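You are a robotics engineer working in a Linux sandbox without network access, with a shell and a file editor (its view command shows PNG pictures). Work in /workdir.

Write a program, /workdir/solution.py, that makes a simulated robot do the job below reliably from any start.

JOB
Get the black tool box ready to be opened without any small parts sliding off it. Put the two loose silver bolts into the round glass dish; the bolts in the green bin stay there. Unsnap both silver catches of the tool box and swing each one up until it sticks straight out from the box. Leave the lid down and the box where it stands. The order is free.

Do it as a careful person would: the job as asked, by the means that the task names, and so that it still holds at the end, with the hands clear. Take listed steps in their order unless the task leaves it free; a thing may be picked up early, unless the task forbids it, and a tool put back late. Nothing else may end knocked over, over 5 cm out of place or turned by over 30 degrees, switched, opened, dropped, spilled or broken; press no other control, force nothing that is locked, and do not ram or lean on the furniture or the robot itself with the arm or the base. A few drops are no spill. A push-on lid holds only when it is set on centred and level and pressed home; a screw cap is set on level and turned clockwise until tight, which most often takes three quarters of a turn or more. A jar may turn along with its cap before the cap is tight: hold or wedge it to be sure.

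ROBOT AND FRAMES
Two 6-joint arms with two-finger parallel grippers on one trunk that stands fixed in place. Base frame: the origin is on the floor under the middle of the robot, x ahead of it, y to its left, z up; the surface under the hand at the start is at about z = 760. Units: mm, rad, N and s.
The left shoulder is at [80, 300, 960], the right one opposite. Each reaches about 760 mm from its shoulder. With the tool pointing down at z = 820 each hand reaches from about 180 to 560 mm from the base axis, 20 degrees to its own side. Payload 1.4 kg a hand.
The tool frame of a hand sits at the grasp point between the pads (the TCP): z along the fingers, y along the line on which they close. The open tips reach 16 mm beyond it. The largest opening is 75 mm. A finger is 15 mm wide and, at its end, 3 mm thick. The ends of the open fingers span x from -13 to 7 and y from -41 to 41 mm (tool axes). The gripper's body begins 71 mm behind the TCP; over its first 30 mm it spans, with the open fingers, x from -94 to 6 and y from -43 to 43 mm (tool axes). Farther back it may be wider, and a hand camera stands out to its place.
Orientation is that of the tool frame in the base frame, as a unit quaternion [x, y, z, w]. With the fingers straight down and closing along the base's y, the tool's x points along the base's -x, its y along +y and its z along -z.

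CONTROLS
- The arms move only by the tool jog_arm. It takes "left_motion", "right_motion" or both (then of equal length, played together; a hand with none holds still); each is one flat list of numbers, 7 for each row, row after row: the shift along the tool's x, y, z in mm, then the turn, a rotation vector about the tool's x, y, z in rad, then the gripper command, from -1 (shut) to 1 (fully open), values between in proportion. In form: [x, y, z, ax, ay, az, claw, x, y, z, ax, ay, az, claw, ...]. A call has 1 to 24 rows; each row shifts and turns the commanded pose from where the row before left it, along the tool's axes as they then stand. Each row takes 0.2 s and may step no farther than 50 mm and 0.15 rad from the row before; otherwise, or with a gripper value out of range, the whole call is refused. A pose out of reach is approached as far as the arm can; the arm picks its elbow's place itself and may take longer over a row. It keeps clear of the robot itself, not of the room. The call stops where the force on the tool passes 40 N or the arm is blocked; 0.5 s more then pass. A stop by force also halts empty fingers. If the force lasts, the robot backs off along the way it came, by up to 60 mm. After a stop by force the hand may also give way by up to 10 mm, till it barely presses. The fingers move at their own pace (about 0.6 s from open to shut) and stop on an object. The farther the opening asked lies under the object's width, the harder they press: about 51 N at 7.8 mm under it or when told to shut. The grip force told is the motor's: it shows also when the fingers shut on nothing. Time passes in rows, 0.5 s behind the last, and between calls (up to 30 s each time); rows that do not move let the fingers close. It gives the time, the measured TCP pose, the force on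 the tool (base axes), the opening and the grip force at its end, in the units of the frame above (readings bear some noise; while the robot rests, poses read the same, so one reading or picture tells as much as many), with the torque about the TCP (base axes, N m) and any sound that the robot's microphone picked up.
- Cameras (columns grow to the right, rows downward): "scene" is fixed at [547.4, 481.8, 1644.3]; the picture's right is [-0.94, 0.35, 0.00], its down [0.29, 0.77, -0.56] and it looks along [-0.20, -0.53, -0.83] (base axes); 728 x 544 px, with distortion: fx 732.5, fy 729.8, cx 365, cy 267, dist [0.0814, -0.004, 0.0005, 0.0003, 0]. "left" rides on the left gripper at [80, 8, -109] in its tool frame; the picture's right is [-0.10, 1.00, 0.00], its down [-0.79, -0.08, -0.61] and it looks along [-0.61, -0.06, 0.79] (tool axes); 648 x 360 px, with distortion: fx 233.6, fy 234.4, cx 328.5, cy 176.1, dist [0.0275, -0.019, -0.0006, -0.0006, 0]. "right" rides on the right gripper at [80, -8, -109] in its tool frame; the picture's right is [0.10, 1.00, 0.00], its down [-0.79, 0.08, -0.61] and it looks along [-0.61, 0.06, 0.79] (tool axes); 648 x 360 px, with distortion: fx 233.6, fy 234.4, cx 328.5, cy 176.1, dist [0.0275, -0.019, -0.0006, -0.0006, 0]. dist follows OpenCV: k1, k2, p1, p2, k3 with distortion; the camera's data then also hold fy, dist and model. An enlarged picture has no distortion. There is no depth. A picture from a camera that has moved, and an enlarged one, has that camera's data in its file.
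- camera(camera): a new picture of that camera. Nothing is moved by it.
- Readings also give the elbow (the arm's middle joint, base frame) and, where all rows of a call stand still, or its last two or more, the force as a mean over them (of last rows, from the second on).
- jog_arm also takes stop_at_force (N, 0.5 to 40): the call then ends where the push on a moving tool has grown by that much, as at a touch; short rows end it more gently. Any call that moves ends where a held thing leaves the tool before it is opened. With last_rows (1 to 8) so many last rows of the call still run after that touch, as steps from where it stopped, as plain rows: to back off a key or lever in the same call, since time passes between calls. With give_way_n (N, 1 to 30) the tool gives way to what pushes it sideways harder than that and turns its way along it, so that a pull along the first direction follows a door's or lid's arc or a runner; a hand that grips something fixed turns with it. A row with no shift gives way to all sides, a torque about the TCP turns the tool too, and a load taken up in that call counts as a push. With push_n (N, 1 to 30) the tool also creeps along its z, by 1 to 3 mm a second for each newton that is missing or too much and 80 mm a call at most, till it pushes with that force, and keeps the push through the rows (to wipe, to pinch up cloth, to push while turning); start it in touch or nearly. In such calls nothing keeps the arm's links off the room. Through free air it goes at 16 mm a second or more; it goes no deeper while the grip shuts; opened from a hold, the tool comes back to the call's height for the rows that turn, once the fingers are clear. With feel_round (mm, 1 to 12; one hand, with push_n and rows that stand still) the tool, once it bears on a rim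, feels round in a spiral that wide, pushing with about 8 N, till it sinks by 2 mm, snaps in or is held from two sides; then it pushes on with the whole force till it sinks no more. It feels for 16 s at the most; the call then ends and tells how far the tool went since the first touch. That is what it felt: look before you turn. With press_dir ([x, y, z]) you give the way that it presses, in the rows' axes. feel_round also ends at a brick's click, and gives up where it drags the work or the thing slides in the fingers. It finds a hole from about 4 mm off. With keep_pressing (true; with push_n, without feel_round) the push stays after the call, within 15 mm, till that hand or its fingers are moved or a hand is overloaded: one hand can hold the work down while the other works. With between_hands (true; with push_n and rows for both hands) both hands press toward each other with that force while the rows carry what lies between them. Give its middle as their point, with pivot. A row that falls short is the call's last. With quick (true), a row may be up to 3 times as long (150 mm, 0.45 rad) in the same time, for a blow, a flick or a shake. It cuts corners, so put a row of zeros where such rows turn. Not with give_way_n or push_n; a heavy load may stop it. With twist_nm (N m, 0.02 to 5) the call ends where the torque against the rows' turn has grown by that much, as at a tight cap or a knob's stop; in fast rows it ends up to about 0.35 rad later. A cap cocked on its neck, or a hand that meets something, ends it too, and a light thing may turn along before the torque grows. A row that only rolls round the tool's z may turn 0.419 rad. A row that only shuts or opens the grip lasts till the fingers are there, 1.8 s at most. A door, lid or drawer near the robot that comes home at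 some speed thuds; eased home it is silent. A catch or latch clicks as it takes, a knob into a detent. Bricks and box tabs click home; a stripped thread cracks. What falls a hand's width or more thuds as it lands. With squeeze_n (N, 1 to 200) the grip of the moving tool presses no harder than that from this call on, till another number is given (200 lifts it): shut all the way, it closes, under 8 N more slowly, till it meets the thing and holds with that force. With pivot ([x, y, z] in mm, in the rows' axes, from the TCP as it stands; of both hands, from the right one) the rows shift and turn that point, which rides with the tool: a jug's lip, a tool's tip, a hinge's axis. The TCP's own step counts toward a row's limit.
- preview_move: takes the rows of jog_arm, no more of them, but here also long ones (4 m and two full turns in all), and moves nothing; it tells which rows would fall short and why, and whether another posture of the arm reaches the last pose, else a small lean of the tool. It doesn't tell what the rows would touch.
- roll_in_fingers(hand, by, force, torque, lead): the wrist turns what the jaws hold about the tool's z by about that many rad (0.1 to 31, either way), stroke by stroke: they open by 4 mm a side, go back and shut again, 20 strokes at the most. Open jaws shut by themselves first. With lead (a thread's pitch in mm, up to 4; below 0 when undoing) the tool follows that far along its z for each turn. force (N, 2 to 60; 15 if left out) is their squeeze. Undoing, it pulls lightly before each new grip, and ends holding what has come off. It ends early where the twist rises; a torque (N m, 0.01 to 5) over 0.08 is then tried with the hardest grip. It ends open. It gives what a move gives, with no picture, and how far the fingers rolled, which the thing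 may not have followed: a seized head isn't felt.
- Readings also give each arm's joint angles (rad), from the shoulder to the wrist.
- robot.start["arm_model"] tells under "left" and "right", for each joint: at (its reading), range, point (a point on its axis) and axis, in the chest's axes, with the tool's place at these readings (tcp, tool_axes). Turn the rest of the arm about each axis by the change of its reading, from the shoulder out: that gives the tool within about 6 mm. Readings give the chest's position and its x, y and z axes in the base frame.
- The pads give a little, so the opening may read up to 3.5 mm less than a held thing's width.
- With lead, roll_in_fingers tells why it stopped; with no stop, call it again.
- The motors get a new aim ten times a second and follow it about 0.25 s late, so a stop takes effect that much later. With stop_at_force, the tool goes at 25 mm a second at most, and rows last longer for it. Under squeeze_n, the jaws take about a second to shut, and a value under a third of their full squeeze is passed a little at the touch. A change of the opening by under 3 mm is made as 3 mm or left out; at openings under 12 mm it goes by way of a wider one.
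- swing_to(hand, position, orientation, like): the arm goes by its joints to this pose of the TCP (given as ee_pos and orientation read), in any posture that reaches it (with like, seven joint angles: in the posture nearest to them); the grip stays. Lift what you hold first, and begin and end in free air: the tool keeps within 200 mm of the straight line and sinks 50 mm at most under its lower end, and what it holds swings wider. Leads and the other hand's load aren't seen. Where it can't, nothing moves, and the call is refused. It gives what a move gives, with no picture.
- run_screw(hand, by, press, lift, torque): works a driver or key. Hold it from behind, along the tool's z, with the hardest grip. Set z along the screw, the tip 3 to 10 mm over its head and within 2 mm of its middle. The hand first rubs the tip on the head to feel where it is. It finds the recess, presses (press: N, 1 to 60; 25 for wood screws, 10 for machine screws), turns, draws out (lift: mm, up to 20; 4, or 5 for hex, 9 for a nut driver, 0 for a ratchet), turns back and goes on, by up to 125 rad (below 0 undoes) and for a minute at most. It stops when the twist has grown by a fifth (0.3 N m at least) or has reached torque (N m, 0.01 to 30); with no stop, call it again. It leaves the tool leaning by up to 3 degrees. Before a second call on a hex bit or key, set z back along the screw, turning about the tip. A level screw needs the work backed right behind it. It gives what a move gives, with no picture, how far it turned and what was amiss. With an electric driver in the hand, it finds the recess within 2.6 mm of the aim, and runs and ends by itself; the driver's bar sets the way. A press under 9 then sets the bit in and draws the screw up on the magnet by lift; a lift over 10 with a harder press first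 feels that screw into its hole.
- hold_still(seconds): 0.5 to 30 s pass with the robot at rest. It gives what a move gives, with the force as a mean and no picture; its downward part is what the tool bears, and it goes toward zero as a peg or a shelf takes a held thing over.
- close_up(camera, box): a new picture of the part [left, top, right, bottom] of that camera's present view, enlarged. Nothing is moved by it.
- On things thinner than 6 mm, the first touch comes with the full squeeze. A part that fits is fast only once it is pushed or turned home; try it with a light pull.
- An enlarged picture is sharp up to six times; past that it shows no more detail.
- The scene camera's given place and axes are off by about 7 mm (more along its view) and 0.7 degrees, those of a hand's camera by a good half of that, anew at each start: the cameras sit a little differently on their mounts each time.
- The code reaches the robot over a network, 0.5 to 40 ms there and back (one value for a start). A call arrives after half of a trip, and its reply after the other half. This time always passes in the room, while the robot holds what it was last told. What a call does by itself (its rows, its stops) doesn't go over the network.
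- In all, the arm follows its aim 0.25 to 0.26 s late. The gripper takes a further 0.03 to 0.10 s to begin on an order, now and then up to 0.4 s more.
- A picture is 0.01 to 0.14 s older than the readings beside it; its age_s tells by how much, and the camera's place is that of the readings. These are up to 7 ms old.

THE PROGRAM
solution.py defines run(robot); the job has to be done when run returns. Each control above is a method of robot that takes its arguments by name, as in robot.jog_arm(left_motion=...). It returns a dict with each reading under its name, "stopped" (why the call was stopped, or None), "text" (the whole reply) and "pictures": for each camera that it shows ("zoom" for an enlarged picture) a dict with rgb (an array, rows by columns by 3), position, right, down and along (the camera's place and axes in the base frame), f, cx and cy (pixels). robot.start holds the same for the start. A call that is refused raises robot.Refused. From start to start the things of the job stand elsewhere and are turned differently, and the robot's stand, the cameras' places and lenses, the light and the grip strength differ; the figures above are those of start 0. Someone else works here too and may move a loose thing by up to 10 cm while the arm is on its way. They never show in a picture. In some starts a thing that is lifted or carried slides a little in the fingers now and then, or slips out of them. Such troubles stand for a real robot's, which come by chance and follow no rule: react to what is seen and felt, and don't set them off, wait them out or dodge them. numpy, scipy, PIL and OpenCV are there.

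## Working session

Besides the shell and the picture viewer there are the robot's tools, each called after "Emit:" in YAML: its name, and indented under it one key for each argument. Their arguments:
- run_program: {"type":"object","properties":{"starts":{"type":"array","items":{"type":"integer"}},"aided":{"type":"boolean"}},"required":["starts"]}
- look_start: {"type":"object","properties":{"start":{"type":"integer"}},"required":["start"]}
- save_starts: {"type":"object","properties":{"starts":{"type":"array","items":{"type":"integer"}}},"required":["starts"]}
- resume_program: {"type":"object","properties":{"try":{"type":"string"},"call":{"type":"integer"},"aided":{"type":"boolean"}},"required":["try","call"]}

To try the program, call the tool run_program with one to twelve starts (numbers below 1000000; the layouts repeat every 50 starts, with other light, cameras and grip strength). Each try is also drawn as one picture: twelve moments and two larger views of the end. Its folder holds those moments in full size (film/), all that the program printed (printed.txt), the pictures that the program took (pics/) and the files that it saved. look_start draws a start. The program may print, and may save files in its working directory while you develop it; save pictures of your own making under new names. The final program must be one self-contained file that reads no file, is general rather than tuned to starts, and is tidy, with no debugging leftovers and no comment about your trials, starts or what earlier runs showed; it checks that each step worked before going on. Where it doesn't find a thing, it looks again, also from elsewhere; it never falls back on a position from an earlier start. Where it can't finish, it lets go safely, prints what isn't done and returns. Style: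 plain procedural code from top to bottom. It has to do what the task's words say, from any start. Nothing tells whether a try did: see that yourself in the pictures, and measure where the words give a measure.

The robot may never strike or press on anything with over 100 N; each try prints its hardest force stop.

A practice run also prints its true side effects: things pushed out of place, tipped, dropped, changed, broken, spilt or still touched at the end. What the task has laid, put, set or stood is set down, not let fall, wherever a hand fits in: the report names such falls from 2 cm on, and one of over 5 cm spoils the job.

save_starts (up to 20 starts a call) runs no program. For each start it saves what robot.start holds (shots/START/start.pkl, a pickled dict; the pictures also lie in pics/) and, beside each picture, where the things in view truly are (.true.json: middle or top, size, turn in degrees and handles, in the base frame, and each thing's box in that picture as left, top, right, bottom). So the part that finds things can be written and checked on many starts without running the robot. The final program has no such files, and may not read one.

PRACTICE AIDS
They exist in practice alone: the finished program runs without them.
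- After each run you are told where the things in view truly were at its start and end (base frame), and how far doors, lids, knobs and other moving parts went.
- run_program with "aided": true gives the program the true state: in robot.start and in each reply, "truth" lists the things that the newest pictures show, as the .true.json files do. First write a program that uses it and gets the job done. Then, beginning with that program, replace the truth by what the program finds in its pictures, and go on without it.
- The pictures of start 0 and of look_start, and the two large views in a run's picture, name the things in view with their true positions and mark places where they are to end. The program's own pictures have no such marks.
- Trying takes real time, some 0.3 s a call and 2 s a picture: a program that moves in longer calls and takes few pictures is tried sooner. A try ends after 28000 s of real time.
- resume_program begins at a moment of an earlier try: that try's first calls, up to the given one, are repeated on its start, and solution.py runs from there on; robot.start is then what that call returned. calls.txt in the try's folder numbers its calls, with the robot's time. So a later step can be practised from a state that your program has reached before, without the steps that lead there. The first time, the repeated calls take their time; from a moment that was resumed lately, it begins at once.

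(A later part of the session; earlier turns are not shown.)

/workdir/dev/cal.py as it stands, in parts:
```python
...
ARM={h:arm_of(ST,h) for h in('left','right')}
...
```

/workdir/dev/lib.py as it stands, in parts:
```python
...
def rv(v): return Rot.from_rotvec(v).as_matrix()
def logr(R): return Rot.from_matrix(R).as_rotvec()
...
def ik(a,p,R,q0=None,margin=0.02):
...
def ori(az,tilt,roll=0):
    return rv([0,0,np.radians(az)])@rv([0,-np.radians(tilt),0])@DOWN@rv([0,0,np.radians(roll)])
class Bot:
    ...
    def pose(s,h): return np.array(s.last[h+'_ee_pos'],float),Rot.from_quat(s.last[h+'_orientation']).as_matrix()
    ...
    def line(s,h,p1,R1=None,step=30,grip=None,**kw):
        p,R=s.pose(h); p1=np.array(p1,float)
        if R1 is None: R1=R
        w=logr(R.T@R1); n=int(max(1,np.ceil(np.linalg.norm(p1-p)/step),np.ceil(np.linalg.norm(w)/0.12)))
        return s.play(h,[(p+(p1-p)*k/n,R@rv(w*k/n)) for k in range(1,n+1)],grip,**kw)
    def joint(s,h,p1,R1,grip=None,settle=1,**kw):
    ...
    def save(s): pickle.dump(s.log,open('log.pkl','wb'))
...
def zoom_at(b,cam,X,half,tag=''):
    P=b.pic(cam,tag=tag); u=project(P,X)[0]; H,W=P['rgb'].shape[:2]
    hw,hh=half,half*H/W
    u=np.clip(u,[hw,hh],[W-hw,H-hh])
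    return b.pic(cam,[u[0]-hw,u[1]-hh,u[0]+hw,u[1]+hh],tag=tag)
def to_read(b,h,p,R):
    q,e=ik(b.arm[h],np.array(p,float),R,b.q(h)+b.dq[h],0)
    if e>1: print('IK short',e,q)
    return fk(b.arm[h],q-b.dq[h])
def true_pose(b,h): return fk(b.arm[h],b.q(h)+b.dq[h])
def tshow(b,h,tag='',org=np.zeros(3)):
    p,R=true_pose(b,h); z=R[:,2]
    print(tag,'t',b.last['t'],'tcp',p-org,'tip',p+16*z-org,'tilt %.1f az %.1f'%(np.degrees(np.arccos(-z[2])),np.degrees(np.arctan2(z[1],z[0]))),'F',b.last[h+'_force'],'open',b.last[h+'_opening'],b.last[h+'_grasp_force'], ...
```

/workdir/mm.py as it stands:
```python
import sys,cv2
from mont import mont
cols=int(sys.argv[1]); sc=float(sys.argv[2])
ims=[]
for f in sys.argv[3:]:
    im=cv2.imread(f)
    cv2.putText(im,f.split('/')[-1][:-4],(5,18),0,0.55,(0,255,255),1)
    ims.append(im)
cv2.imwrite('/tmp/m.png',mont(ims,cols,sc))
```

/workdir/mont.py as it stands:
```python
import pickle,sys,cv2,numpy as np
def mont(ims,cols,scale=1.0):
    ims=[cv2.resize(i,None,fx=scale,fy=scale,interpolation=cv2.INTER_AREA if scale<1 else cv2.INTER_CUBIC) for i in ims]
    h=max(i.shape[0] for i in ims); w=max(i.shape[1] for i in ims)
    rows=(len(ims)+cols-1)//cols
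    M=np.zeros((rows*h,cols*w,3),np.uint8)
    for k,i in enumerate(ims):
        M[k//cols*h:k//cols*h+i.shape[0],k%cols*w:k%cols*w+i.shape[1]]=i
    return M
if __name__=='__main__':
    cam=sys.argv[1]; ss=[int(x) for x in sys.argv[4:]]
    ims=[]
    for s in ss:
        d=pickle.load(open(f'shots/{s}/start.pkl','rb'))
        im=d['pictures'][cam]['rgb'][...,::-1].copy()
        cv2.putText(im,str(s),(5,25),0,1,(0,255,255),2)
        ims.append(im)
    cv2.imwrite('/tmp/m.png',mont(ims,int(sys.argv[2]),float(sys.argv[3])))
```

```bash
cd /workdir && cat > /tmp/a.py <<'E'
import sys; sys.path.insert(0,'/workdir/dev')
from cal import *
for bx in (575,625,675):
  for by in (0,50,100):
    for h,sg in(('right',-1),('left',1)):
        o=f'{bx} {by} {h:5s} '
        for back in (0,45):
          for th in (60,70,75,80,90):
            R=ori(0,th); tip=np.array([bx-101-back,by+sg*112,842]); p=tip-16*R[:,2]
            q,e=ik(ARM[h],p,R,np.array([.3,.3,2.2,-.3,1.57,0]),0.0)
            m=np.minimum(q-ARM[h]['lim'][:,0],ARM[h]['lim'][:,1]-q)
            o+=f'{th}:{m.min():.2f}(J{m.argmin()+1}) ' if e<1 else f'{th}:----     '
          o+=' | '
        print(o)
# table edge from start pictures
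E
python3 /tmp/a.py
```

```text
575 0 right 60:0.73(J3) 70:0.60(J3) 75:0.42(J4) 80:0.20(J4) 90:----      | 60:0.58(J3) 70:0.46(J3) 75:0.37(J4) 80:0.12(J4) 90:----      | 
575 0 left  60:0.73(J3) 70:0.60(J3) 75:0.42(J4) 80:0.20(J4) 90:----      | 60:0.58(J3) 70:0.46(J3) 75:0.37(J4) 80:0.12(J4) 90:----      | 
575 50 right 60:0.88(J3) 70:0.75(J3) 75:0.55(J4) 80:0.33(J4) 90:----      | 60:0.74(J3) 70:0.62(J3) 75:0.52(J4) 80:0.28(J4) 90:----      | 
575 50 left  60:0.61(J3) 70:0.49(J3) 75:0.32(J4) 80:0.09(J4) 90:----      | 60:0.45(J3) 70:0.33(J3) 75:0.24(J4) 80:----     90:----      | 
575 100 right 60:0.86(J5) 70:0.76(J5) 75:0.68(J4) 80:0.46(J4) 90:0.01(J4)  | 60:0.80(J5) 70:0.68(J5) 75:0.63(J5) 80:0.43(J4) 90:----      | 
575 100 left  60:0.53(J3) 70:0.40(J3) 75:0.23(J4) 80:----     90:----      | 60:0.36(J3) 70:0.23(J3) 75:0.12(J4) 80:----     90:----      | 
625 0 right 60:0.92(J3) 70:0.70(J4) 75:0.50(J4) 80:0.30(J4) 90:----      | 60:0.75(J3) 70:0.62(J3) 75:0.43(J4) 80:0.21(J4) 90:----      | 
625 0 left  60:0.92(J3) 70:0.70(J4) 75:0.50(J4) 80:0.30(J4) 90:----      | 60:0.75(J3) 70:0.62(J3) 75:0.43(J4) 80:0.21(J4) 90:----      | 
625 50 right 60:1.00(J5) 70:0.80(J4) 75:0.61(J4) 80:0.41(J4) 90:0.01(J4)  | 60:0.89(J3) 70:0.76(J4) 75:0.55(J4) 80:0.33(J4) 90:----      | 
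625 50 left  60:0.81(J3) 70:0.62(J4) 75:0.42(J4) 80:0.21(J4) 90:----      | 60:0.63(J3) 70:0.50(J3) 75:0.33(J4) 80:0.10(J4) 90:----      | 
625 100 right 60:0.93(J5) 70:0.84(J5) 75:0.73(J4) 80:0.53(J4) 90:0.12(J4)  | 60:0.87(J5) 70:0.77(J5) 75:0.68(J4) 80:0.47(J4) 90:0.02(J4)  | 
625 100 left  60:0.73(J3) 70:0.56(J4) 75:0.35(J4) 80:0.15(J4) 90:----      | 60:0.55(J3) 70:0.42(J3) 75:0.24(J4) 80:0.01(J4) 90:----      | 
675 0 right 60:1.13(J3) 70:0.79(J4) 75:0.60(J4) 80:0.41(J4) 90:0.05(J4)  | 60:0.94(J3) 70:0.71(J4) 75:0.51(J4) 80:0.31(J4) 90:----      | 
675 0 left  60:1.13(J3) 70:0.79(J4) 75:0.60(J4) 80:0.41(J4) 90:0.05(J4)  | 60:0.94(J3) 70:0.71(J4) 75:0.51(J4) 80:0.31(J4) 90:----      | 
675 50 right 60:1.06(J5) 70:0.88(J4) 75:0.69(J4) 80:0.51(J4) 90:0.14(J4)  | 60:1.01(J5) 70:0.81(J4) 75:0.62(J4) 80:0.42(J4) 90:0.02(J4)  | 
675 50 left  60:1.03(J3) 70:0.71(J4) 75:0.53(J4) 80:0.34(J4) 90:----      | 60:0.83(J3) 70:0.63(J4) 75:0.43(J4) 80:0.23(J4) 90:----      | 
675 100 right 60:0.98(J5) 70:0.91(J5) 75:0.80(J4) 80:0.61(J4) 90:0.24(J4)  | 60:0.93(J5) 70:0.85(J5) 75:0.73(J4) 80:0.53(J4) 90:0.13(J4)  | 
675 100 left  60:0.95(J3) 70:0.66(J4) 75:0.47(J4) 80:0.28(J4) 90:----      | 60:0.75(J3) 70:0.57(J4) 75:0.36(J4) 80:0.16(J4) 90:----      | 
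```

```bash
cd /workdir && cat > dev/e5.py <<'E'
def run(robot):
    b=Bot(robot); h='right'
    b.dq={'right':np.radians([-0.23,-0.16,0.12,-0.53,-0.86,3.56])}
    T={t['name']:t for t in robot.start['truth']}
    org=np.array(T['tool box']['centre'])*[1,1,0]
    def tr():
        T={t['name']:t for t in b.last['truth']}
        return [T[k].get('now',T[k]['centre']) for k in('right tool box catch','tool box lid','tool box') if k in T],[(k,b.last[k]) for k in b.last if 'left' not in k and 'right' not in k and k not in('stopped','text','t','chest position','chest axes','truth','pictures')]
    piv=org+[-98,-112,898]
    def turn(deg,n):
        for i in range(n):
            p,R=true_pose(b,h); Q=rv([0,np.radians(deg/n/3),0])
            d=R.T@(Q@(p-piv)+piv-p); w=logr(R.T@Q@R)
            b.last=robot.jog_arm(right_motion=(list(map(float,np.r_[d,w]))+[-1])*3); tshow(b,h,'turn',org); print('      ',tr())
    def grip(g):
        b.grip[h]=g; b.last=robot.jog_arm(right_motion=[0,0,0,0,0,0,g]); tshow(b,h,'grip',org); print('      ',tr())
    b.line(h,[380,-300,900],ori(0,20))
    R=ori(0,72)
    b.joint(h,*to_read(b,h,org+[-170,-112,850],R),grip=0.4); tshow(b,h,'pre',org)
    tip=org+[-101,-112,841]
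    for i in range(3): b.line(h,*to_read(b,h,tip-16*R[:,2]-[(6 if i==0 else 0),0,0],R),step=10); tshow(b,h,'at',org)
    grip(-1)
    turn(35,5)
    zoom_at(b,'scene',tip,70)
    grip(0.3)
    b.last=robot.hold_still(seconds=3); print(tr())
    a=tr()[0][0]
    Q=rv([0,np.radians(a),0]); c=piv+Q@[-9.5,0,-50]; R=ori(0,80)
    b.line(h,*to_read(b,h,c-6*R[:,2],R),step=10); b.line(h,*to_read(b,h,c-6*R[:,2],R),step=10);tshow(b,h,'re',org); print(tr())
    grip(-1)
    zoom_at(b,'scene',tip,70)
    turn(90-a,5)
    zoom_at(b,'scene',tip,70); zoom_at(b,h,c+[-20,0,30],120)
    grip(0.5)
    p,R=b.pose(h)
    b.line(h,p-50*R[:,2]+[-30,0,0]); print(tr())
    b.last=robot.hold_still(seconds=10); print(tr())
    zoom_at(b,'scene',tip,70); zoom_at(b,h,c+[-20,0,30],120)
    b.save()
E
cat dev/lib.py dev/e5.py > solution.py
```

```text
(no output)
```

Emit:
run_program:
  starts: [1]
  aided: true

```text
start 1: the program ran to its end; ended at 42 s after 37 calls; force stops 0; side effects: none; picture: runs/011_start1/film.png
truly, at the start (base frame, mm): bolt middle [577.0, 68.0, 945.0], turned -124.0 degrees; glass dish middle [536.0, -321.0, 772.0], turned -96.0 degrees; bolt middle [673.0, -85.0, 945.0], turned 164.0 degrees; right tool box catch middle [519.0, -12.0, 870.0], turned to -0.0 degrees (shut 0.0, open 100.0); left tool box catch middle [519.0, 212.0, 870.0], turned to -0.0 degrees (shut 0.0, open 100.0); tool box lid middle [629.0, 100.0, 925.0], turned to -0.0 degrees (shut 0.0, open 105.0); tool box middle [625.0, 100.0, 820.0], turned -90.0 degrees; debug probe middle [728.0, -254.0, 764.0], turned -90.0 degrees; cream debug wire middle [786.0, -169.0, 782.0]; green debug wire middle [790.0, -172.0, 785.0]; blue debug wire middle [789.0, -170.0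, 780.0]; purple debug wire middle [792.0, -172.0, 778.0]; flux brush middle [719.0, -560.0, 766.0], turned -90.0 degrees
truly, at the end (base frame, mm): bolt middle [576.0, 67.0, 945.0], turned -124.0 degrees; glass dish middle [536.0, -321.0, 772.0], turned -96.0 degrees; bolt middle [672.0, -85.0, 945.0], turned 164.0 degrees; right tool box catch middle [498.0, -12.0, 906.0], turned to 89.9 degrees (shut 0.0, open 100.0); left tool box catch middle [519.0, 212.0, 870.0], turned to -0.0 degrees (shut 0.0, open 100.0); tool box lid middle [628.0, 100.0, 925.0], turned to -0.0 degrees (shut 0.0, open 105.0); tool box middle [625.0, 100.0, 820.0], turned -90.0 degrees; orange jumper wire middle [809.0, -99.0, 849.0]; long white jumper wire middle [827.0, -68.0, 864.0]; pink jumper wire middle [829.0, -73.0, 859.0]; cream debug wire middle [786.0, -169.0, 782.0]; debug probe middle [728.0, -254.0, 764.0], turned -90.0 degrees; green debug wire middle [790.0, -172.0, 785.0]; blue debug wire middle [789.0, -170.0, 780.0]; purple wire middle [832.0, -67.0, 802.0]; purple debug wire middle [792.0, -172.0, 778.0]
truly, parts that move: right tool box catch turns from 0 (shut) to 100 (open) degrees: -0 at the start, -0 to 89.9 on the way, 89.9 at the end; left tool box catch turns from 0 (shut) to 100 (open) degrees: -0 at the start, -0 to -0 on the way, -0 at the end; tool box lid turns from 0 (shut) to 105 (open) degrees: -0 at the start, -0 to -0 on the way, -0 at the end
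.33  840.41] tilt 65.5 az -0.7 F [-1.5, -1.1, 0.2] open 29.8 55.1 
       ([1.6, -0.0, [625.0, 100.0, 820.0]], [])
turn t 10.9 tcp [-123.32 -108.48  849.6 ] tip [-109.6  -108.71  841.36] tilt 59.0 az -0.9 F [-1.2, -2.6, -3.5] open 29.6 55.4 
       ([6.9, -0.0, [625.0, 100.0, 820.0]], [])
turn t 12.1 tcp [-127.65 -108.86  853.11] tip [-115.02 -109.2   843.29] tilt 52.1 az -1.6 F [1.2, -0.1, -2.1] open 29.6 55.0 
       ([12.3, -0.0, [625.0, 100.0, 820.0]], [])
turn t 13.2 tcp [-134.66 -107.5   858.35] tip [-123.43 -107.79  846.95] tilt 44.6 az -1.5 F [0.4, -1.2, -1.9] open 29.6 55.0 
       ([20.6, -0.0, [625.0, 100.0, 820.0]], [])
turn t 14.3 tcp [-138.45 -109.2   862.75] tip [-128.73 -109.57  850.05] tilt 37.5 az -2.2 F [-5.6, -5.5, -2.4] open 29.6 55.1 
       ([27.5, -0.0, [625.0, 100.0, 820.0]], [])
grip t 15.3 tcp [-141.31 -110.62  862.8 ] tip [-131.77 -111.19  849.97] tilt 36.7 az -3.4 F [-3.0, -4.5, -0.4] open 48.6 0.0 
       ([27.7, -0.0, [625.0, 100.0, 820.0]], [])
([27.7, -0.0, [625.0, 100.0, 820.0]], [])
re t 21.5 tcp [-135.12 -112.41  859.29] tip [-119.35 -112.45  856.55] tilt 80.2 az -0.1 F [2.5, 1.7, -0.3] open 48.6 0.1 
([27.7, -0.0, [625.0, 100.0, 820.0]], [])
grip t 22.9 tcp [-135.52 -109.59  859.91] tip [-119.76 -109.43  857.21] tilt 80.3 az 0.6 F [1.6, 1.5, 0.6] open 29.6 54.9 
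       ([28.9, -0.0, [625.0, 99.0, 820.0]], [])
turn t 24.1 tcp [-141.95 -109.45  868.86] tip [-127.02 -109.57  863.09] tilt 68.9 az -0.5 F [2.0, 0.8, -2.8] open 29.6 55.3 
       ([40.4, -0.0, [625.0, 99.0, 820.0]], [])
turn t 25.2 tcp [-146.07 -109.51  879.94] tip [-132.74 -109.94  871.09] tilt 56.4 az -1.8 F [-2.2, -3.0, 0.2] open 29.6 54.8 
       ([52.3, -0.0, [625.0, 99.0, 820.0]], [])
turn t 26.4 tcp [-149.43 -109.16  891.45] tip [-138.39 -109.59  879.88] tilt 43.7 az -2.2 F [-3.9, -5.0, 0.2] open 29.6 54.9 
       ([65.1, -0.0, [625.0, 99.0, 820.0]], [])
turn t 27.7 tcp [-149.91 -109.63  902.75] tip [-141.7  -110.16  889.04] tilt 31.0 az -3.7 F [-6.7, -8.8, -1.0] open 29.6 55.3 
       ([77.6, -0.0, [625.0, 99.0, 820.0]], [])
turn t 29.1 tcp [-148.26 -107.94  915.24] tip [-143.15 -108.56  900.09] tilt 18.8 az -6.9 F [-12.2, -11.3, -4.0] open 29.6 55.1 
       ([89.9, -0.0, [625.0, 100.0, 820.0]], [])
grip t 30.2 tcp [-148.59 -107.81  914.41] tip [-143.57 -108.47  899.23] tilt 18.4 az -7.4 F [-4.4, -4.8, 0.1] open 56.6 0.1 
       ([89.9, -0.0, [625.0, 100.0, 820.0]], [])
([89.9, -0.0, [625.0, 100.0, 820.0]], [])
([89.9, -0.0, [625.0, 100.0, 820.0]], [])
```

```bash
cd /workdir; head -12 runs/011_start1/printed.txt; python3 mm.py 3 0.9 $(ls runs/011_start1/pics/*zoom.png)
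```

```text
pre t 4.2 tcp [-171.2  -110.43  848.35] tip [-155.98 -110.38  843.44] tilt 72.1 az 0.2 F [-2.2, -3.4, 3.4] open 53.0 0.0 
at t 5.8 tcp [-122.22 -114.55  847.24] tip [-106.98 -114.7   842.36] tilt 72.2 az -0.6 F [-2.5, -3.1, 3.0] open 53.0 0.0 
at t 6.5 tcp [-116.77 -111.45  844.88] tip [-101.54 -111.44  839.97] tilt 72.1 az 0.1 F [-4.4, -1.9, 1.7] open 53.0 0.0 
at t 7.2 tcp [-116.31 -111.01  844.6 ] tip [-101.12 -111.04  839.55] tilt 71.6 az -0.1 F [-2.8, -2.0, 0.0] open 53.0 0.1 
grip t 8.7 tcp [-116.3  -110.44  844.32] tip [-101.12 -110.37  839.27] tilt 71.6 az 0.3 F [-1.7, -1.9, 0.6] open 29.6 54.9 
       ([0.2, -0.0, [625.0, 100.0, 820.0]], [])
turn t 9.8 tcp [-117.53 -110.15  847.04] tip [-102.97 -110.33  840.41] tilt 65.5 az -0.7 F [-1.5, -1.1, 0.2] open 29.8 55.1 
       ([1.6, -0.0, [625.0, 100.0, 820.0]], [])
turn t 10.9 tcp [-123.32 -108.48  849.6 ] tip [-109.6  -108.71  841.36] tilt 59.0 az -0.9 F [-1.2, -2.6, -3.5] open 29.6 55.4 
       ([6.9, -0.0, [625.0, 100.0, 820.0]], [])
turn t 12.1 tcp [-127.65 -108.86  853.11] tip [-115.02 -109.2   843.29] tilt 52.1 az -1.6 F [1.2, -0.1, -2.1] open 29.6 55.0 
       ([12.3, -0.0, [625.0, 100.0, 820.0]], [])
```

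View /tmp/m.png

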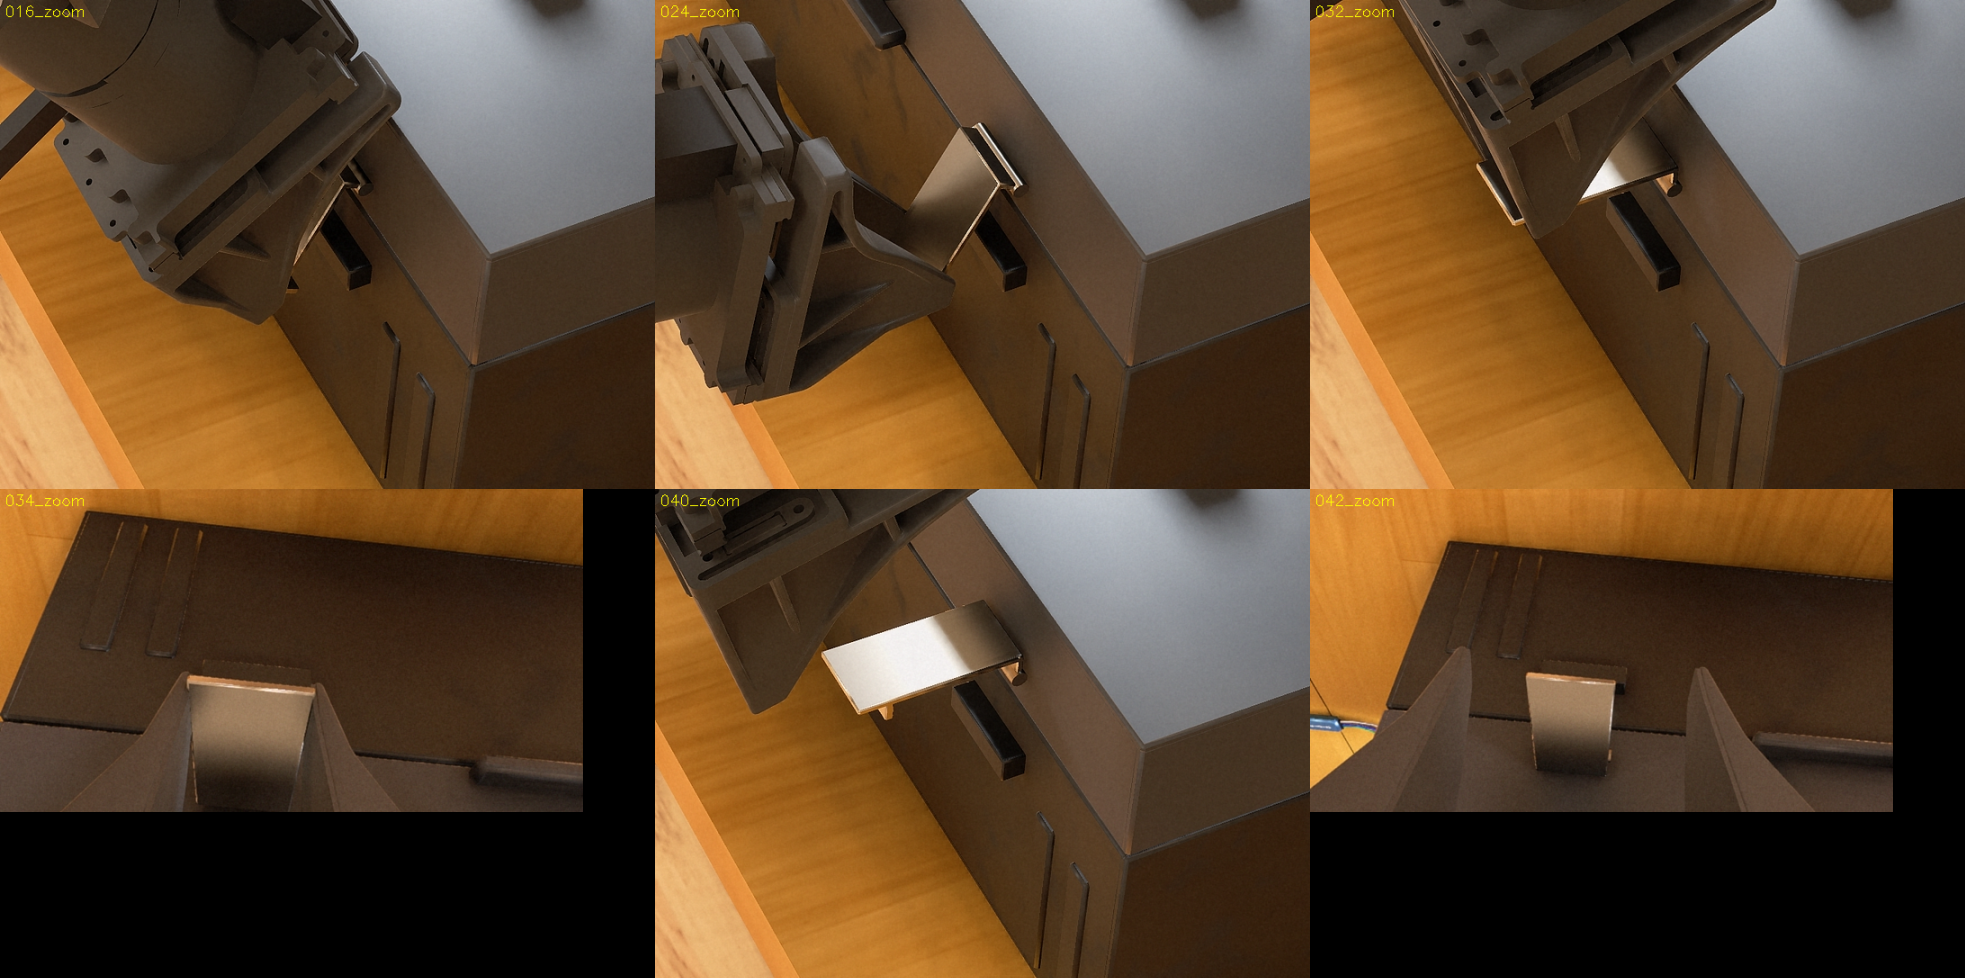

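```bash
cd /workdir; ls; ls dev runs; cat dev/lib.py; cat dev/e5.py
```

```text
dev
mm.py
mont.py
pics
runs
shots
solution.py
start0
tab.py
tab2.py
dev:
cal.py
e1.py
e2.py
e3.py
e4.py
e5.py
fit.py
lib.py

runs:
003_start3
004_start3
005_start0
006_start0
007_start1
008_start1
008_start22
008_start3
008_start6
009_start1
010_start1
011_start1
import numpy as np, pickle, os, sys, time
import cv2
from scipy.spatial.transform import Rotation as Rot
from scipy.optimize import least_squares
np.set_printoptions(precision=2, suppress=True, linewidth=200)
JI=[0,1,3,4,5,6]
def rv(v): return Rot.from_rotvec(v).as_matrix()
def logr(R): return Rot.from_matrix(R).as_rotvec()
def arm_of(start,hand):
    m=start['arm_model'][hand]
    ch=np.array(start['chest position'],float); A=np.array(start['chest axes'],float).T
    ax=np.array(m['axis'])[JI]@A.T; ax/=np.linalg.norm(ax,axis=1)[:,None]
    return dict(at=np.array(m['at'])[JI],lim=np.array(m['range'])[JI],pt=np.array(m['point'])[JI]@A.T+ch,ax=ax,
        p=A@np.array(m['tcp'])+ch,R=Rot.from_matrix(A@np.array(m['tool_axes']).T).as_matrix())
def fk(a,q,jac=False):
    R=np.eye(3); t=np.zeros(3); axs=[];pts=[]
    for i in range(6):
        axs.append(R@a['ax'][i]); pts.append(R@a['pt'][i]+t)
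        Ri=cv2.Rodrigues(a['ax'][i]*(q[i]-a['at'][i]))[0]
        t=t+R@(a['pt'][i]-Ri@a['pt'][i]); R=R@Ri
    p=R@a['p']+t; Rt=R@a['R']
    if not jac: return p,Rt
    axs=np.array(axs);pts=np.array(pts)
    return p,Rt,np.vstack([np.cross(axs,p-pts).T,axs.T]),pts
def ik(a,p,R,q0=None,margin=0.02):
    q=np.array(a['at'] if q0 is None else q0,float)
    W=np.array([1,1,1,200,200,200.])
    for i in range(60):
        p1,R1,J,_=fk(a,q,True)
        e=np.r_[p-p1,cv2.Rodrigues(R@R1.T)[0].ravel()]*W
        if np.linalg.norm(e)<0.05: break
        J=J*W[:,None]
        dq=J.T@np.linalg.solve(J@J.T+30*np.eye(6),e)
        dq*=min(1,0.4/max(abs(dq).max(),1e-9))
        q=np.clip(q+dq,a['lim'][:,0]+margin,a['lim'][:,1]-margin)
    return q,np.linalg.norm(e)
DOWN=np.diag([-1.,1,-1])
def ori(az,tilt,roll=0):
    return rv([0,0,np.radians(az)])@rv([0,-np.radians(tilt),0])@DOWN@rv([0,0,np.radians(roll)])
class Bot:
    def __init__(s,robot,start=None):
        s.r=robot; s.last=robot.start
        st=robot.start if 'arm_model' in robot.start else pickle.load(open('/workdir/shots/0/start.pkl','rb'))
        if 'right_ee_pos' not in s.last: s.last=robot.hold_still(seconds=0.5)
        s.arm={h:arm_of(st,h) for h in ('left','right')}
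        s.grip={h:1.0 for h in ('left','right')}
        s.log=[]
    def pose(s,h): return np.array(s.last[h+'_ee_pos'],float),Rot.from_quat(s.last[h+'_orientation']).as_matrix()
    def q(s,h): return np.array(s.last[h+'_joint angles'])[JI]
    def play(s,h,poses,grip=None,**kw):
        if grip is not None: s.grip[h]=grip
        p,R=s.pose(h); rows=[]
        for p1,R1 in poses:
            rows.append(list(R.T@(p1-p))+list(logr(R.T@R1))+[s.grip[h]]); p,R=p1,R1
        for i in range(0,len(rows),24):
            r=s.r.jog_arm(**{h+'_motion':[float(x) for row in rows[i:i+24] for x in row]},**kw)
            s.last=r
            ex=[(k,v) for k,v in r.items() if 'reach' in k or 'sound' in k or 'heard' in k]
            if r['stopped'] or ex: print('   !',r['stopped'],ex)
            if r['stopped']: break
        return r
    def line(s,h,p1,R1=None,step=30,grip=None,**kw):
        p,R=s.pose(h); p1=np.array(p1,float)
        if R1 is None: R1=R
        w=logr(R.T@R1); n=int(max(1,np.ceil(np.linalg.norm(p1-p)/step),np.ceil(np.linalg.norm(w)/0.12)))
        return s.play(h,[(p+(p1-p)*k/n,R@rv(w*k/n)) for k in range(1,n+1)],grip,**kw)
    def joint(s,h,p1,R1,grip=None,settle=1,**kw):
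        a=s.arm[h]; q0=s.q(h); q1,e=ik(a,np.array(p1,float),R1,q0)
        if e>1: print('IK short',e,q1)
        n=1
        while True:
            P=[fk(a,q0+(q1-q0)*k/n) for k in range(n+1)]
            if all(np.linalg.norm(P[k+1][0]-P[k][0])<40 and np.linalg.norm(logr(P[k][1].T@P[k+1][1]))<0.13 for k in range(n)): break
            n+=1
        r=s.play(h,P[1:],grip,**kw)
        for i in range(settle):
            if not r['stopped']: r=s.line(h,*P[-1])
        return r
    def show(s,h,tag=''):
        p,R=s.pose(h); z=R[:,2]
        print(tag,'t',s.last['t'],p,'tilt %.1f az %.1f'%(np.degrees(np.arccos(-z[2])),np.degrees(np.arctan2(z[1],z[0]))),'F',s.last[h+'_force'],'open',s.last[h+'_opening'],'q',s.q(h))
    def pic(s,cam,box=None,tag=''):
        r=s.r.camera(camera=cam) if box is None else s.r.close_up(camera=cam,box=[int(b) for b in box])
        P=r['pictures'][cam if box is None else 'zoom']
        s.log.append(dict(cam=cam,box=box,tag=tag,pic=P,read={k:v for k,v in s.last.items() if k not in('pictures','text')},truth=r.get('truth')))
        return P
    def save(s): pickle.dump(s.log,open('log.pkl','wb'))
def project(P,X):
    X=np.atleast_2d(np.array(X,float))-P['position']
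    c=X@np.array([P['right'],P['down'],P['along']]).T
    x=c[:,:2]/c[:,2:]
    if 'dist' in P:
        k1,k2,p1,p2,k3=P['dist']; r2=(x**2).sum(1,keepdims=True); a,b=x[:,:1],x[:,1:]
        x=x*(1+k1*r2+k2*r2**2+k3*r2**3)+np.hstack([2*p1*a*b+p2*(r2+2*a*a),p1*(r2+2*b*b)+2*p2*a*b])
    return x*[P['f'],P.get('fy',P['f'])]+[P['cx'],P['cy']]
def zoom_at(b,cam,X,half,tag=''):
    P=b.pic(cam,tag=tag); u=project(P,X)[0]; H,W=P['rgb'].shape[:2]
    hw,hh=half,half*H/W
    u=np.clip(u,[hw,hh],[W-hw,H-hh])
    return b.pic(cam,[u[0]-hw,u[1]-hh,u[0]+hw,u[1]+hh],tag=tag)
def to_read(b,h,p,R):
    q,e=ik(b.arm[h],np.array(p,float),R,b.q(h)+b.dq[h],0)
    if e>1: print('IK short',e,q)
    return fk(b.arm[h],q-b.dq[h])
def true_pose(b,h): return fk(b.arm[h],b.q(h)+b.dq[h])
def tshow(b,h,tag='',org=np.zeros(3)):
    p,R=true_pose(b,h); z=R[:,2]
    print(tag,'t',b.last['t'],'tcp',p-org,'tip',p+16*z-org,'tilt %.1f az %.1f'%(np.degrees(np.arccos(-z[2])),np.degrees(np.arctan2(z[1],z[0]))),'F',b.last[h+'_force'],'open',b.last[h+'_opening'],b.last[h+'_grasp_force'],b.last.get('sound',''))
def run(robot):
    b=Bot(robot); h='right'
    b.dq={'right':np.radians([-0.23,-0.16,0.12,-0.53,-0.86,3.56])}
    T={t['name']:t for t in robot.start['truth']}
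    org=np.array(T['tool box']['centre'])*[1,1,0]
    def tr():
        T={t['name']:t for t in b.last['truth']}
        return [T[k].get('now',T[k]['centre']) for k in('right tool box catch','tool box lid','tool box') if k in T],[(k,b.last[k]) for k in b.last if 'left' not in k and 'right' not in k and k not in('stopped','text','t','chest position','chest axes','truth','pictures')]
    piv=org+[-98,-112,898]
    def turn(deg,n):
        for i in range(n):
            p,R=true_pose(b,h); Q=rv([0,np.radians(deg/n/3),0])
            d=R.T@(Q@(p-piv)+piv-p); w=logr(R.T@Q@R)
            b.last=robot.jog_arm(right_motion=(list(map(float,np.r_[d,w]))+[-1])*3); tshow(b,h,'turn',org); print('      ',tr())
    def grip(g):
        b.grip[h]=g; b.last=robot.jog_arm(right_motion=[0,0,0,0,0,0,g]); tshow(b,h,'grip',org); print('      ',tr())
    b.line(h,[380,-300,900],ori(0,20))
    R=ori(0,72)
    b.joint(h,*to_read(b,h,org+[-170,-112,850],R),grip=0.4); tshow(b,h,'pre',org)
    tip=org+[-101,-112,841]
    for i in range(3): b.line(h,*to_read(b,h,tip-16*R[:,2]-[(6 if i==0 else 0),0,0],R),step=10); tshow(b,h,'at',org)
    grip(-1)
    turn(35,5)
    zoom_at(b,'scene',tip,70)
    grip(0.3)
    b.last=robot.hold_still(seconds=3); print(tr())
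    a=tr()[0][0]
    Q=rv([0,np.radians(a),0]); c=piv+Q@[-9.5,0,-50]; R=ori(0,80)
    b.line(h,*to_read(b,h,c-6*R[:,2],R),step=10); b.line(h,*to_read(b,h,c-6*R[:,2],R),step=10);tshow(b,h,'re',org); print(tr())
    grip(-1)
    zoom_at(b,'scene',tip,70)
    turn(90-a,5)
    zoom_at(b,'scene',tip,70); zoom_at(b,h,c+[-20,0,30],120)
    grip(0.5)
    p,R=b.pose(h)
    b.line(h,p-50*R[:,2]+[-30,0,0]); print(tr())
    b.last=robot.hold_still(seconds=10); print(tr())
    zoom_at(b,'scene',tip,70); zoom_at(b,h,c+[-20,0,30],120)
    b.save()
```

```bash
cd /workdir; cat dev/fit.py; cat dev/cal.py; cat tab2.py; cat mm.py; cat mont.py
```

```text
import sys; sys.path.insert(0,'/workdir/dev'); sys.path.insert(0,'/workdir')
from lib import *
from scipy.ndimage import map_coordinates, gaussian_filter
DIM=dict(xf=-95.5,xk=104.5,hy=200,zb=760.8,zt=936.3,cx=-109,cw=15.8,cz0=837.8,cz1=901,cy=112.1,hx=4.5,hw=8,hl=60,hz=970)
def edges(D):
    E=[]
    def cuboid(x0,x1,y0,y1,z0,z1,only=None,kind=0):
        lo=np.array([x0,y0,z0],float);hi=np.array([x1,y1,z1],float)
        for a in range(3):
            b,c=(a+1)%3,(a+2)%3
            for sb in(-1,1):
                for sc in(-1,1):
                    p=lo.copy();p[b]=hi[b] if sb>0 else lo[b];p[c]=hi[c] if sc>0 else lo[c]
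                    q=p.copy();q[a]=hi[a]
                    n1=np.eye(3)[b]*sb;n2=np.eye(3)[c]*sc
                    if n1[2]<0 or n2[2]<0:
                        if kind==0: n1=n2=n1 if n2[2]<0 else n2
                    E.append((p,q,n1,n2,kind))
    cuboid(D['xf'],D['xk'],-D['hy'],D['hy'],D['zb'],D['zt'])
    nx=np.array([-1.,0,0])
    for s in(-1,1):
        c=[np.array([D['cx'],s*D['cy']+a*D['cw'],z]) for a,z in[(-1,D['cz0']),(1,D['cz0']),(1,D['cz1']),(-1,D['cz1'])]]
        for i in range(4): E.append((c[i],c[(i+1)%4],nx,nx,1))
    return E
def samples(D):
    out=[]
    for p,q,n1,n2,k in edges(D):
        n=8 if k==1 else 30
        for t in (np.arange(n)+.5)/n*.9+.05: out.append(np.r_[p+(q-p)*t,(q-p)/np.linalg.norm(q-p),n1,n2,k])
    return np.array(out)
def moved(P,x):
    Q=dict(P); R=rv(x[3:6]); Q['position']=P['position']+x[:3]
    for k in('right','down','along'): Q[k]=R@P[k]
    return Q
def ortho(P):
    R=Rot.from_matrix(np.array([P['right'],P['down'],P['along']]).T).as_matrix()
    Q=dict(P);Q['right'],Q['down'],Q['along']=R.T; return Q
def grip_mask(hand):
    m=np.zeros((360,648),np.uint8)
    pts=np.array([(262,128),(240,128),(180,200),(95,262),(150,360),(470,360),(500,255),(440,195),(392,135),(365,135),(365,250),(262,240)])
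    if hand=='left': pts=pts*[-1,1]+[657,0]
    cv2.fillPoly(m,[pts],1); return cv2.dilate(m,np.ones((15,15)))>0
def feat(P):
    im=np.sqrt(P['rgb'].astype(np.float32))*16
    return im
def match(P,im,S,org,rad,mask=None):
    X=S[:,:3]+org; v=P['position']-X; v/=np.linalg.norm(v,axis=1)[:,None]
    f1=(v*S[:,6:9]).sum(1);f2=(v*S[:,9:12]).sum(1)
    vis=(np.maximum(f1,f2)>0.1)&(-v@P['along']>0.45)
    u=project(P,X); t=project(P,X+S[:,3:6])-u; t/=np.linalg.norm(t,axis=1)[:,None]+1e-9; n=t@np.array([[0,1],[-1,0]])
    H,W=im.shape[:2]
    vis&=(u[:,0]>3)&(u[:,0]<W-4)&(u[:,1]>3)&(u[:,1]<H-4)
    if mask is not None: vis[vis]&=~mask[u[vis,1].astype(int),u[vis,0].astype(int)]
    i=np.nonzero(vis)[0]; s=np.arange(-rad-1,rad+1.01,.5)
    prof=0
    for a in(-2,-1,0,1,2):
        g=u[i,None]+s[None,:,None]*n[i,None]+a*t[i,None]
        prof=prof+cv2.remap(im,g[...,0].astype(np.float32),g[...,1].astype(np.float32),cv2.INTER_LINEAR,borderMode=cv2.BORDER_REPLICATE)/5
    G=np.linalg.norm(prof[:,2:]-prof[:,:-2],axis=2); s=s[1:-1]
    return i,u[i],n[i],s,G
def peaks(s,G):
    k=G[:,1:-1].argmax(1)+1; r=np.arange(len(G)); a,b,c=G[r,k-1],G[r,k],G[r,k+1]
    return s[k]+.5*np.clip(.5*(a-c)/np.minimum(a-2*b+c,-1e-6),-1,1),b
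def fit(P,org,D=DIM,mask=None,rads=(25,12,6,3,2,2),prior=(15,.08)):
    P=ortho(P); S=samples(D); im=feat(P); x=np.zeros(6)
    for rad in rads:
        i,u,n,s,G=match(moved(P,x),im,S,org,rad,mask)
        d,g=peaks(s,G); ok=g>8; i,u,n,d,g=i[ok],u[ok],n[ok],d[ok],g[ok]
        tgt=u+d[:,None]*n; w=np.minimum(g/30,1)
        if len(i)<10: return None
        def res(x): return np.r_[((project(moved(P,x),S[i,:3]+org)-tgt)*n).sum(1)*w,x[:3]/prior[0]*rad/4,x[3:]/prior[1]*rad/4]
        x=least_squares(res,x,loss='cauchy',f_scale=rad/5,x_scale=[1,1,1,.004,.004,.004]).x
    r=res(x)[:-6]/w
    return dict(x=x,P=moved(P,x),i=i,tgt=tgt,n=n,w=w,r=r,good=(abs(r)<.7).sum(),tot=len(ok))
def draw(P,org,D=DIM,sc=2,F=None):
    im=cv2.resize(P['rgb'][...,::-1],None,fx=sc,fy=sc,interpolation=cv2.INTER_CUBIC)
    im=(np.sqrt(im/255.)*255).astype(np.uint8)
    S=samples(D); i,u,n,s,G=match(P,feat(P),S,org,2)
    for p in u: cv2.circle(im,tuple(np.round((p+.5)*sc-.5).astype(int)),1,(0,255,0),-1)
    return im
from fit import *
ST=pickle.load(open('/workdir/shots/0/start.pkl','rb'))
ARM={h:arm_of(ST,h) for h in('left','right')}
def view(l):
    h=l['cam']; r=l['read']; q=np.array(r[h+'_joint angles'])[JI]
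    p=np.array(r[h+'_ee_pos']); R=Rot.from_quat(r[h+'_orientation']).as_matrix()
    P=ortho(l['pic']); C=np.array([P['right'],P['down'],P['along']]).T
    p0,R0=fk(ARM[h],q)
    org=np.array([t['centre'] for t in l['truth'] if t['name']=='tool box'][0])*[1,1,0] if l['truth'] and any(t['name']=='tool box' for t in l['truth']) else None
    return dict(h=h,q=q,p=p,R=R,p0=p0,R0=R0,P=P,mt=R.T@(P['position']-p),mR=R.T@C,im=feat(P),org=org,F=np.array(r[h+'_force']),read=r)
def tool(v,th):
    p1,R1=fk(ARM[v['h']],v['q']+th[:6]); return v['p']+p1-v['p0'],R1@v['R0'].T@v['R']
def cam(v,th):
    p,R=tool(v,th); Q=dict(v['P']); Q['position']=p+R@(v['mt']+th[6:9])
    Q['right'],Q['down'],Q['along']=(R@rv(th[9:12])@v['mR']).T; return Q
def calib(V,D=DIM,th=None,rads=(25,15,8,4,3,2)):
    S=samples(D); th=np.zeros(12) if th is None else th
    sig=np.r_[[.03]*6,[4]*3,[.008]*3]
    for rad in rads:
        M=[]
        for v in V:
            i,u,n,s,G=match(cam(v,th),v['im'],S,v['org'],rad,grip_mask(v['h']))
            d,g=peaks(s,G); ok=g>8
            M.append((S[i[ok],:3]+v['org'],(u+d[:,None]*n)[ok],n[ok],np.minimum(g[ok]/30,1)))
        def res(th): return np.concatenate([((project(cam(v,th),X)-t)*n).sum(1)*w for v,(X,t,n,w) in zip(V,M)]+[th/sig*rad/4])
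        th=least_squares(res,th,loss='cauchy',f_scale=rad/5,x_scale=sig,max_nfev=8).x
    return th,np.median(abs(res(th)))
import json,glob,pickle,os,numpy as np
def things(s):
    T={}
    for c in ['scene','left','right']:
        for t in json.load(open(f'shots/{s}/pics/000_{c}.true.json'))['things']:
            T[(t['name'],tuple(t['centre']))]=t
    return list(T.values())
if __name__=='__main__':
  names=set()
  for s in sorted(int(x) for x in os.listdir('shots')):
    T=things(s)
    names|={t['name'] for t in T}
    box=[t for t in T if t['name']=='tool box'][0]
    dish=[t for t in T if t['name']=='glass dish']
    pr=[t for t in T if t['name']=='debug probe']
    o=f"{s:2d} box {box['centre'][:2]} {box['yaw']} "
    for t in T:
        if t['name']=='bolt':
            c=np.array(t['centre']); dr=np.hypot(c[0]-60,c[1]+300); dl=np.hypot(c[0]-60,c[1]-300)
            az=np.degrees(np.arctan2(c[1]+300,c[0]-60))
            o+=f"| rel {c[0]-box['centre'][0]:4.0f} {c[1]-box['centre'][1]:4.0f} z{c[2]:.0f} yaw {t['yaw']:4.0f} R {dr:3.0f} L {dl:3.0f} {'***' if min(dr,dl)>680 else '   '}"
    if dish: c=dish[0]['centre']; o+=f"| dish {c[:2]} R {np.hypot(c[0]-60,c[1]+300):.0f}"
    if pr: o+=f" probe {np.array(pr[0]['centre'][:2])-box['centre'][:2]}"
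    print(o)
  print(names)
import sys,cv2
from mont import mont
cols=int(sys.argv[1]); sc=float(sys.argv[2])
ims=[]
for f in sys.argv[3:]:
    im=cv2.imread(f)
    cv2.putText(im,f.split('/')[-1][:-4],(5,18),0,0.55,(0,255,255),1)
    ims.append(im)
cv2.imwrite('/tmp/m.png',mont(ims,cols,sc))
import pickle,sys,cv2,numpy as np
def mont(ims,cols,scale=1.0):
    ims=[cv2.resize(i,None,fx=scale,fy=scale,interpolation=cv2.INTER_AREA if scale<1 else cv2.INTER_CUBIC) for i in ims]
    h=max(i.shape[0] for i in ims); w=max(i.shape[1] for i in ims)
    rows=(len(ims)+cols-1)//cols
    M=np.zeros((rows*h,cols*w,3),np.uint8)
    for k,i in enumerate(ims):
        M[k//cols*h:k//cols*h+i.shape[0],k%cols*w:k%cols*w+i.shape[1]]=i
    return M
if __name__=='__main__':
    cam=sys.argv[1]; ss=[int(x) for x in sys.argv[4:]]
    ims=[]
    for s in ss:
        d=pickle.load(open(f'shots/{s}/start.pkl','rb'))
        im=d['pictures'][cam]['rgb'][...,::-1].copy()
        cv2.putText(im,str(s),(5,25),0,1,(0,255,255),2)
        ims.append(im)
    cv2.imwrite('/tmp/m.png',mont(ims,int(sys.argv[2]),float(sys.argv[3])))
```

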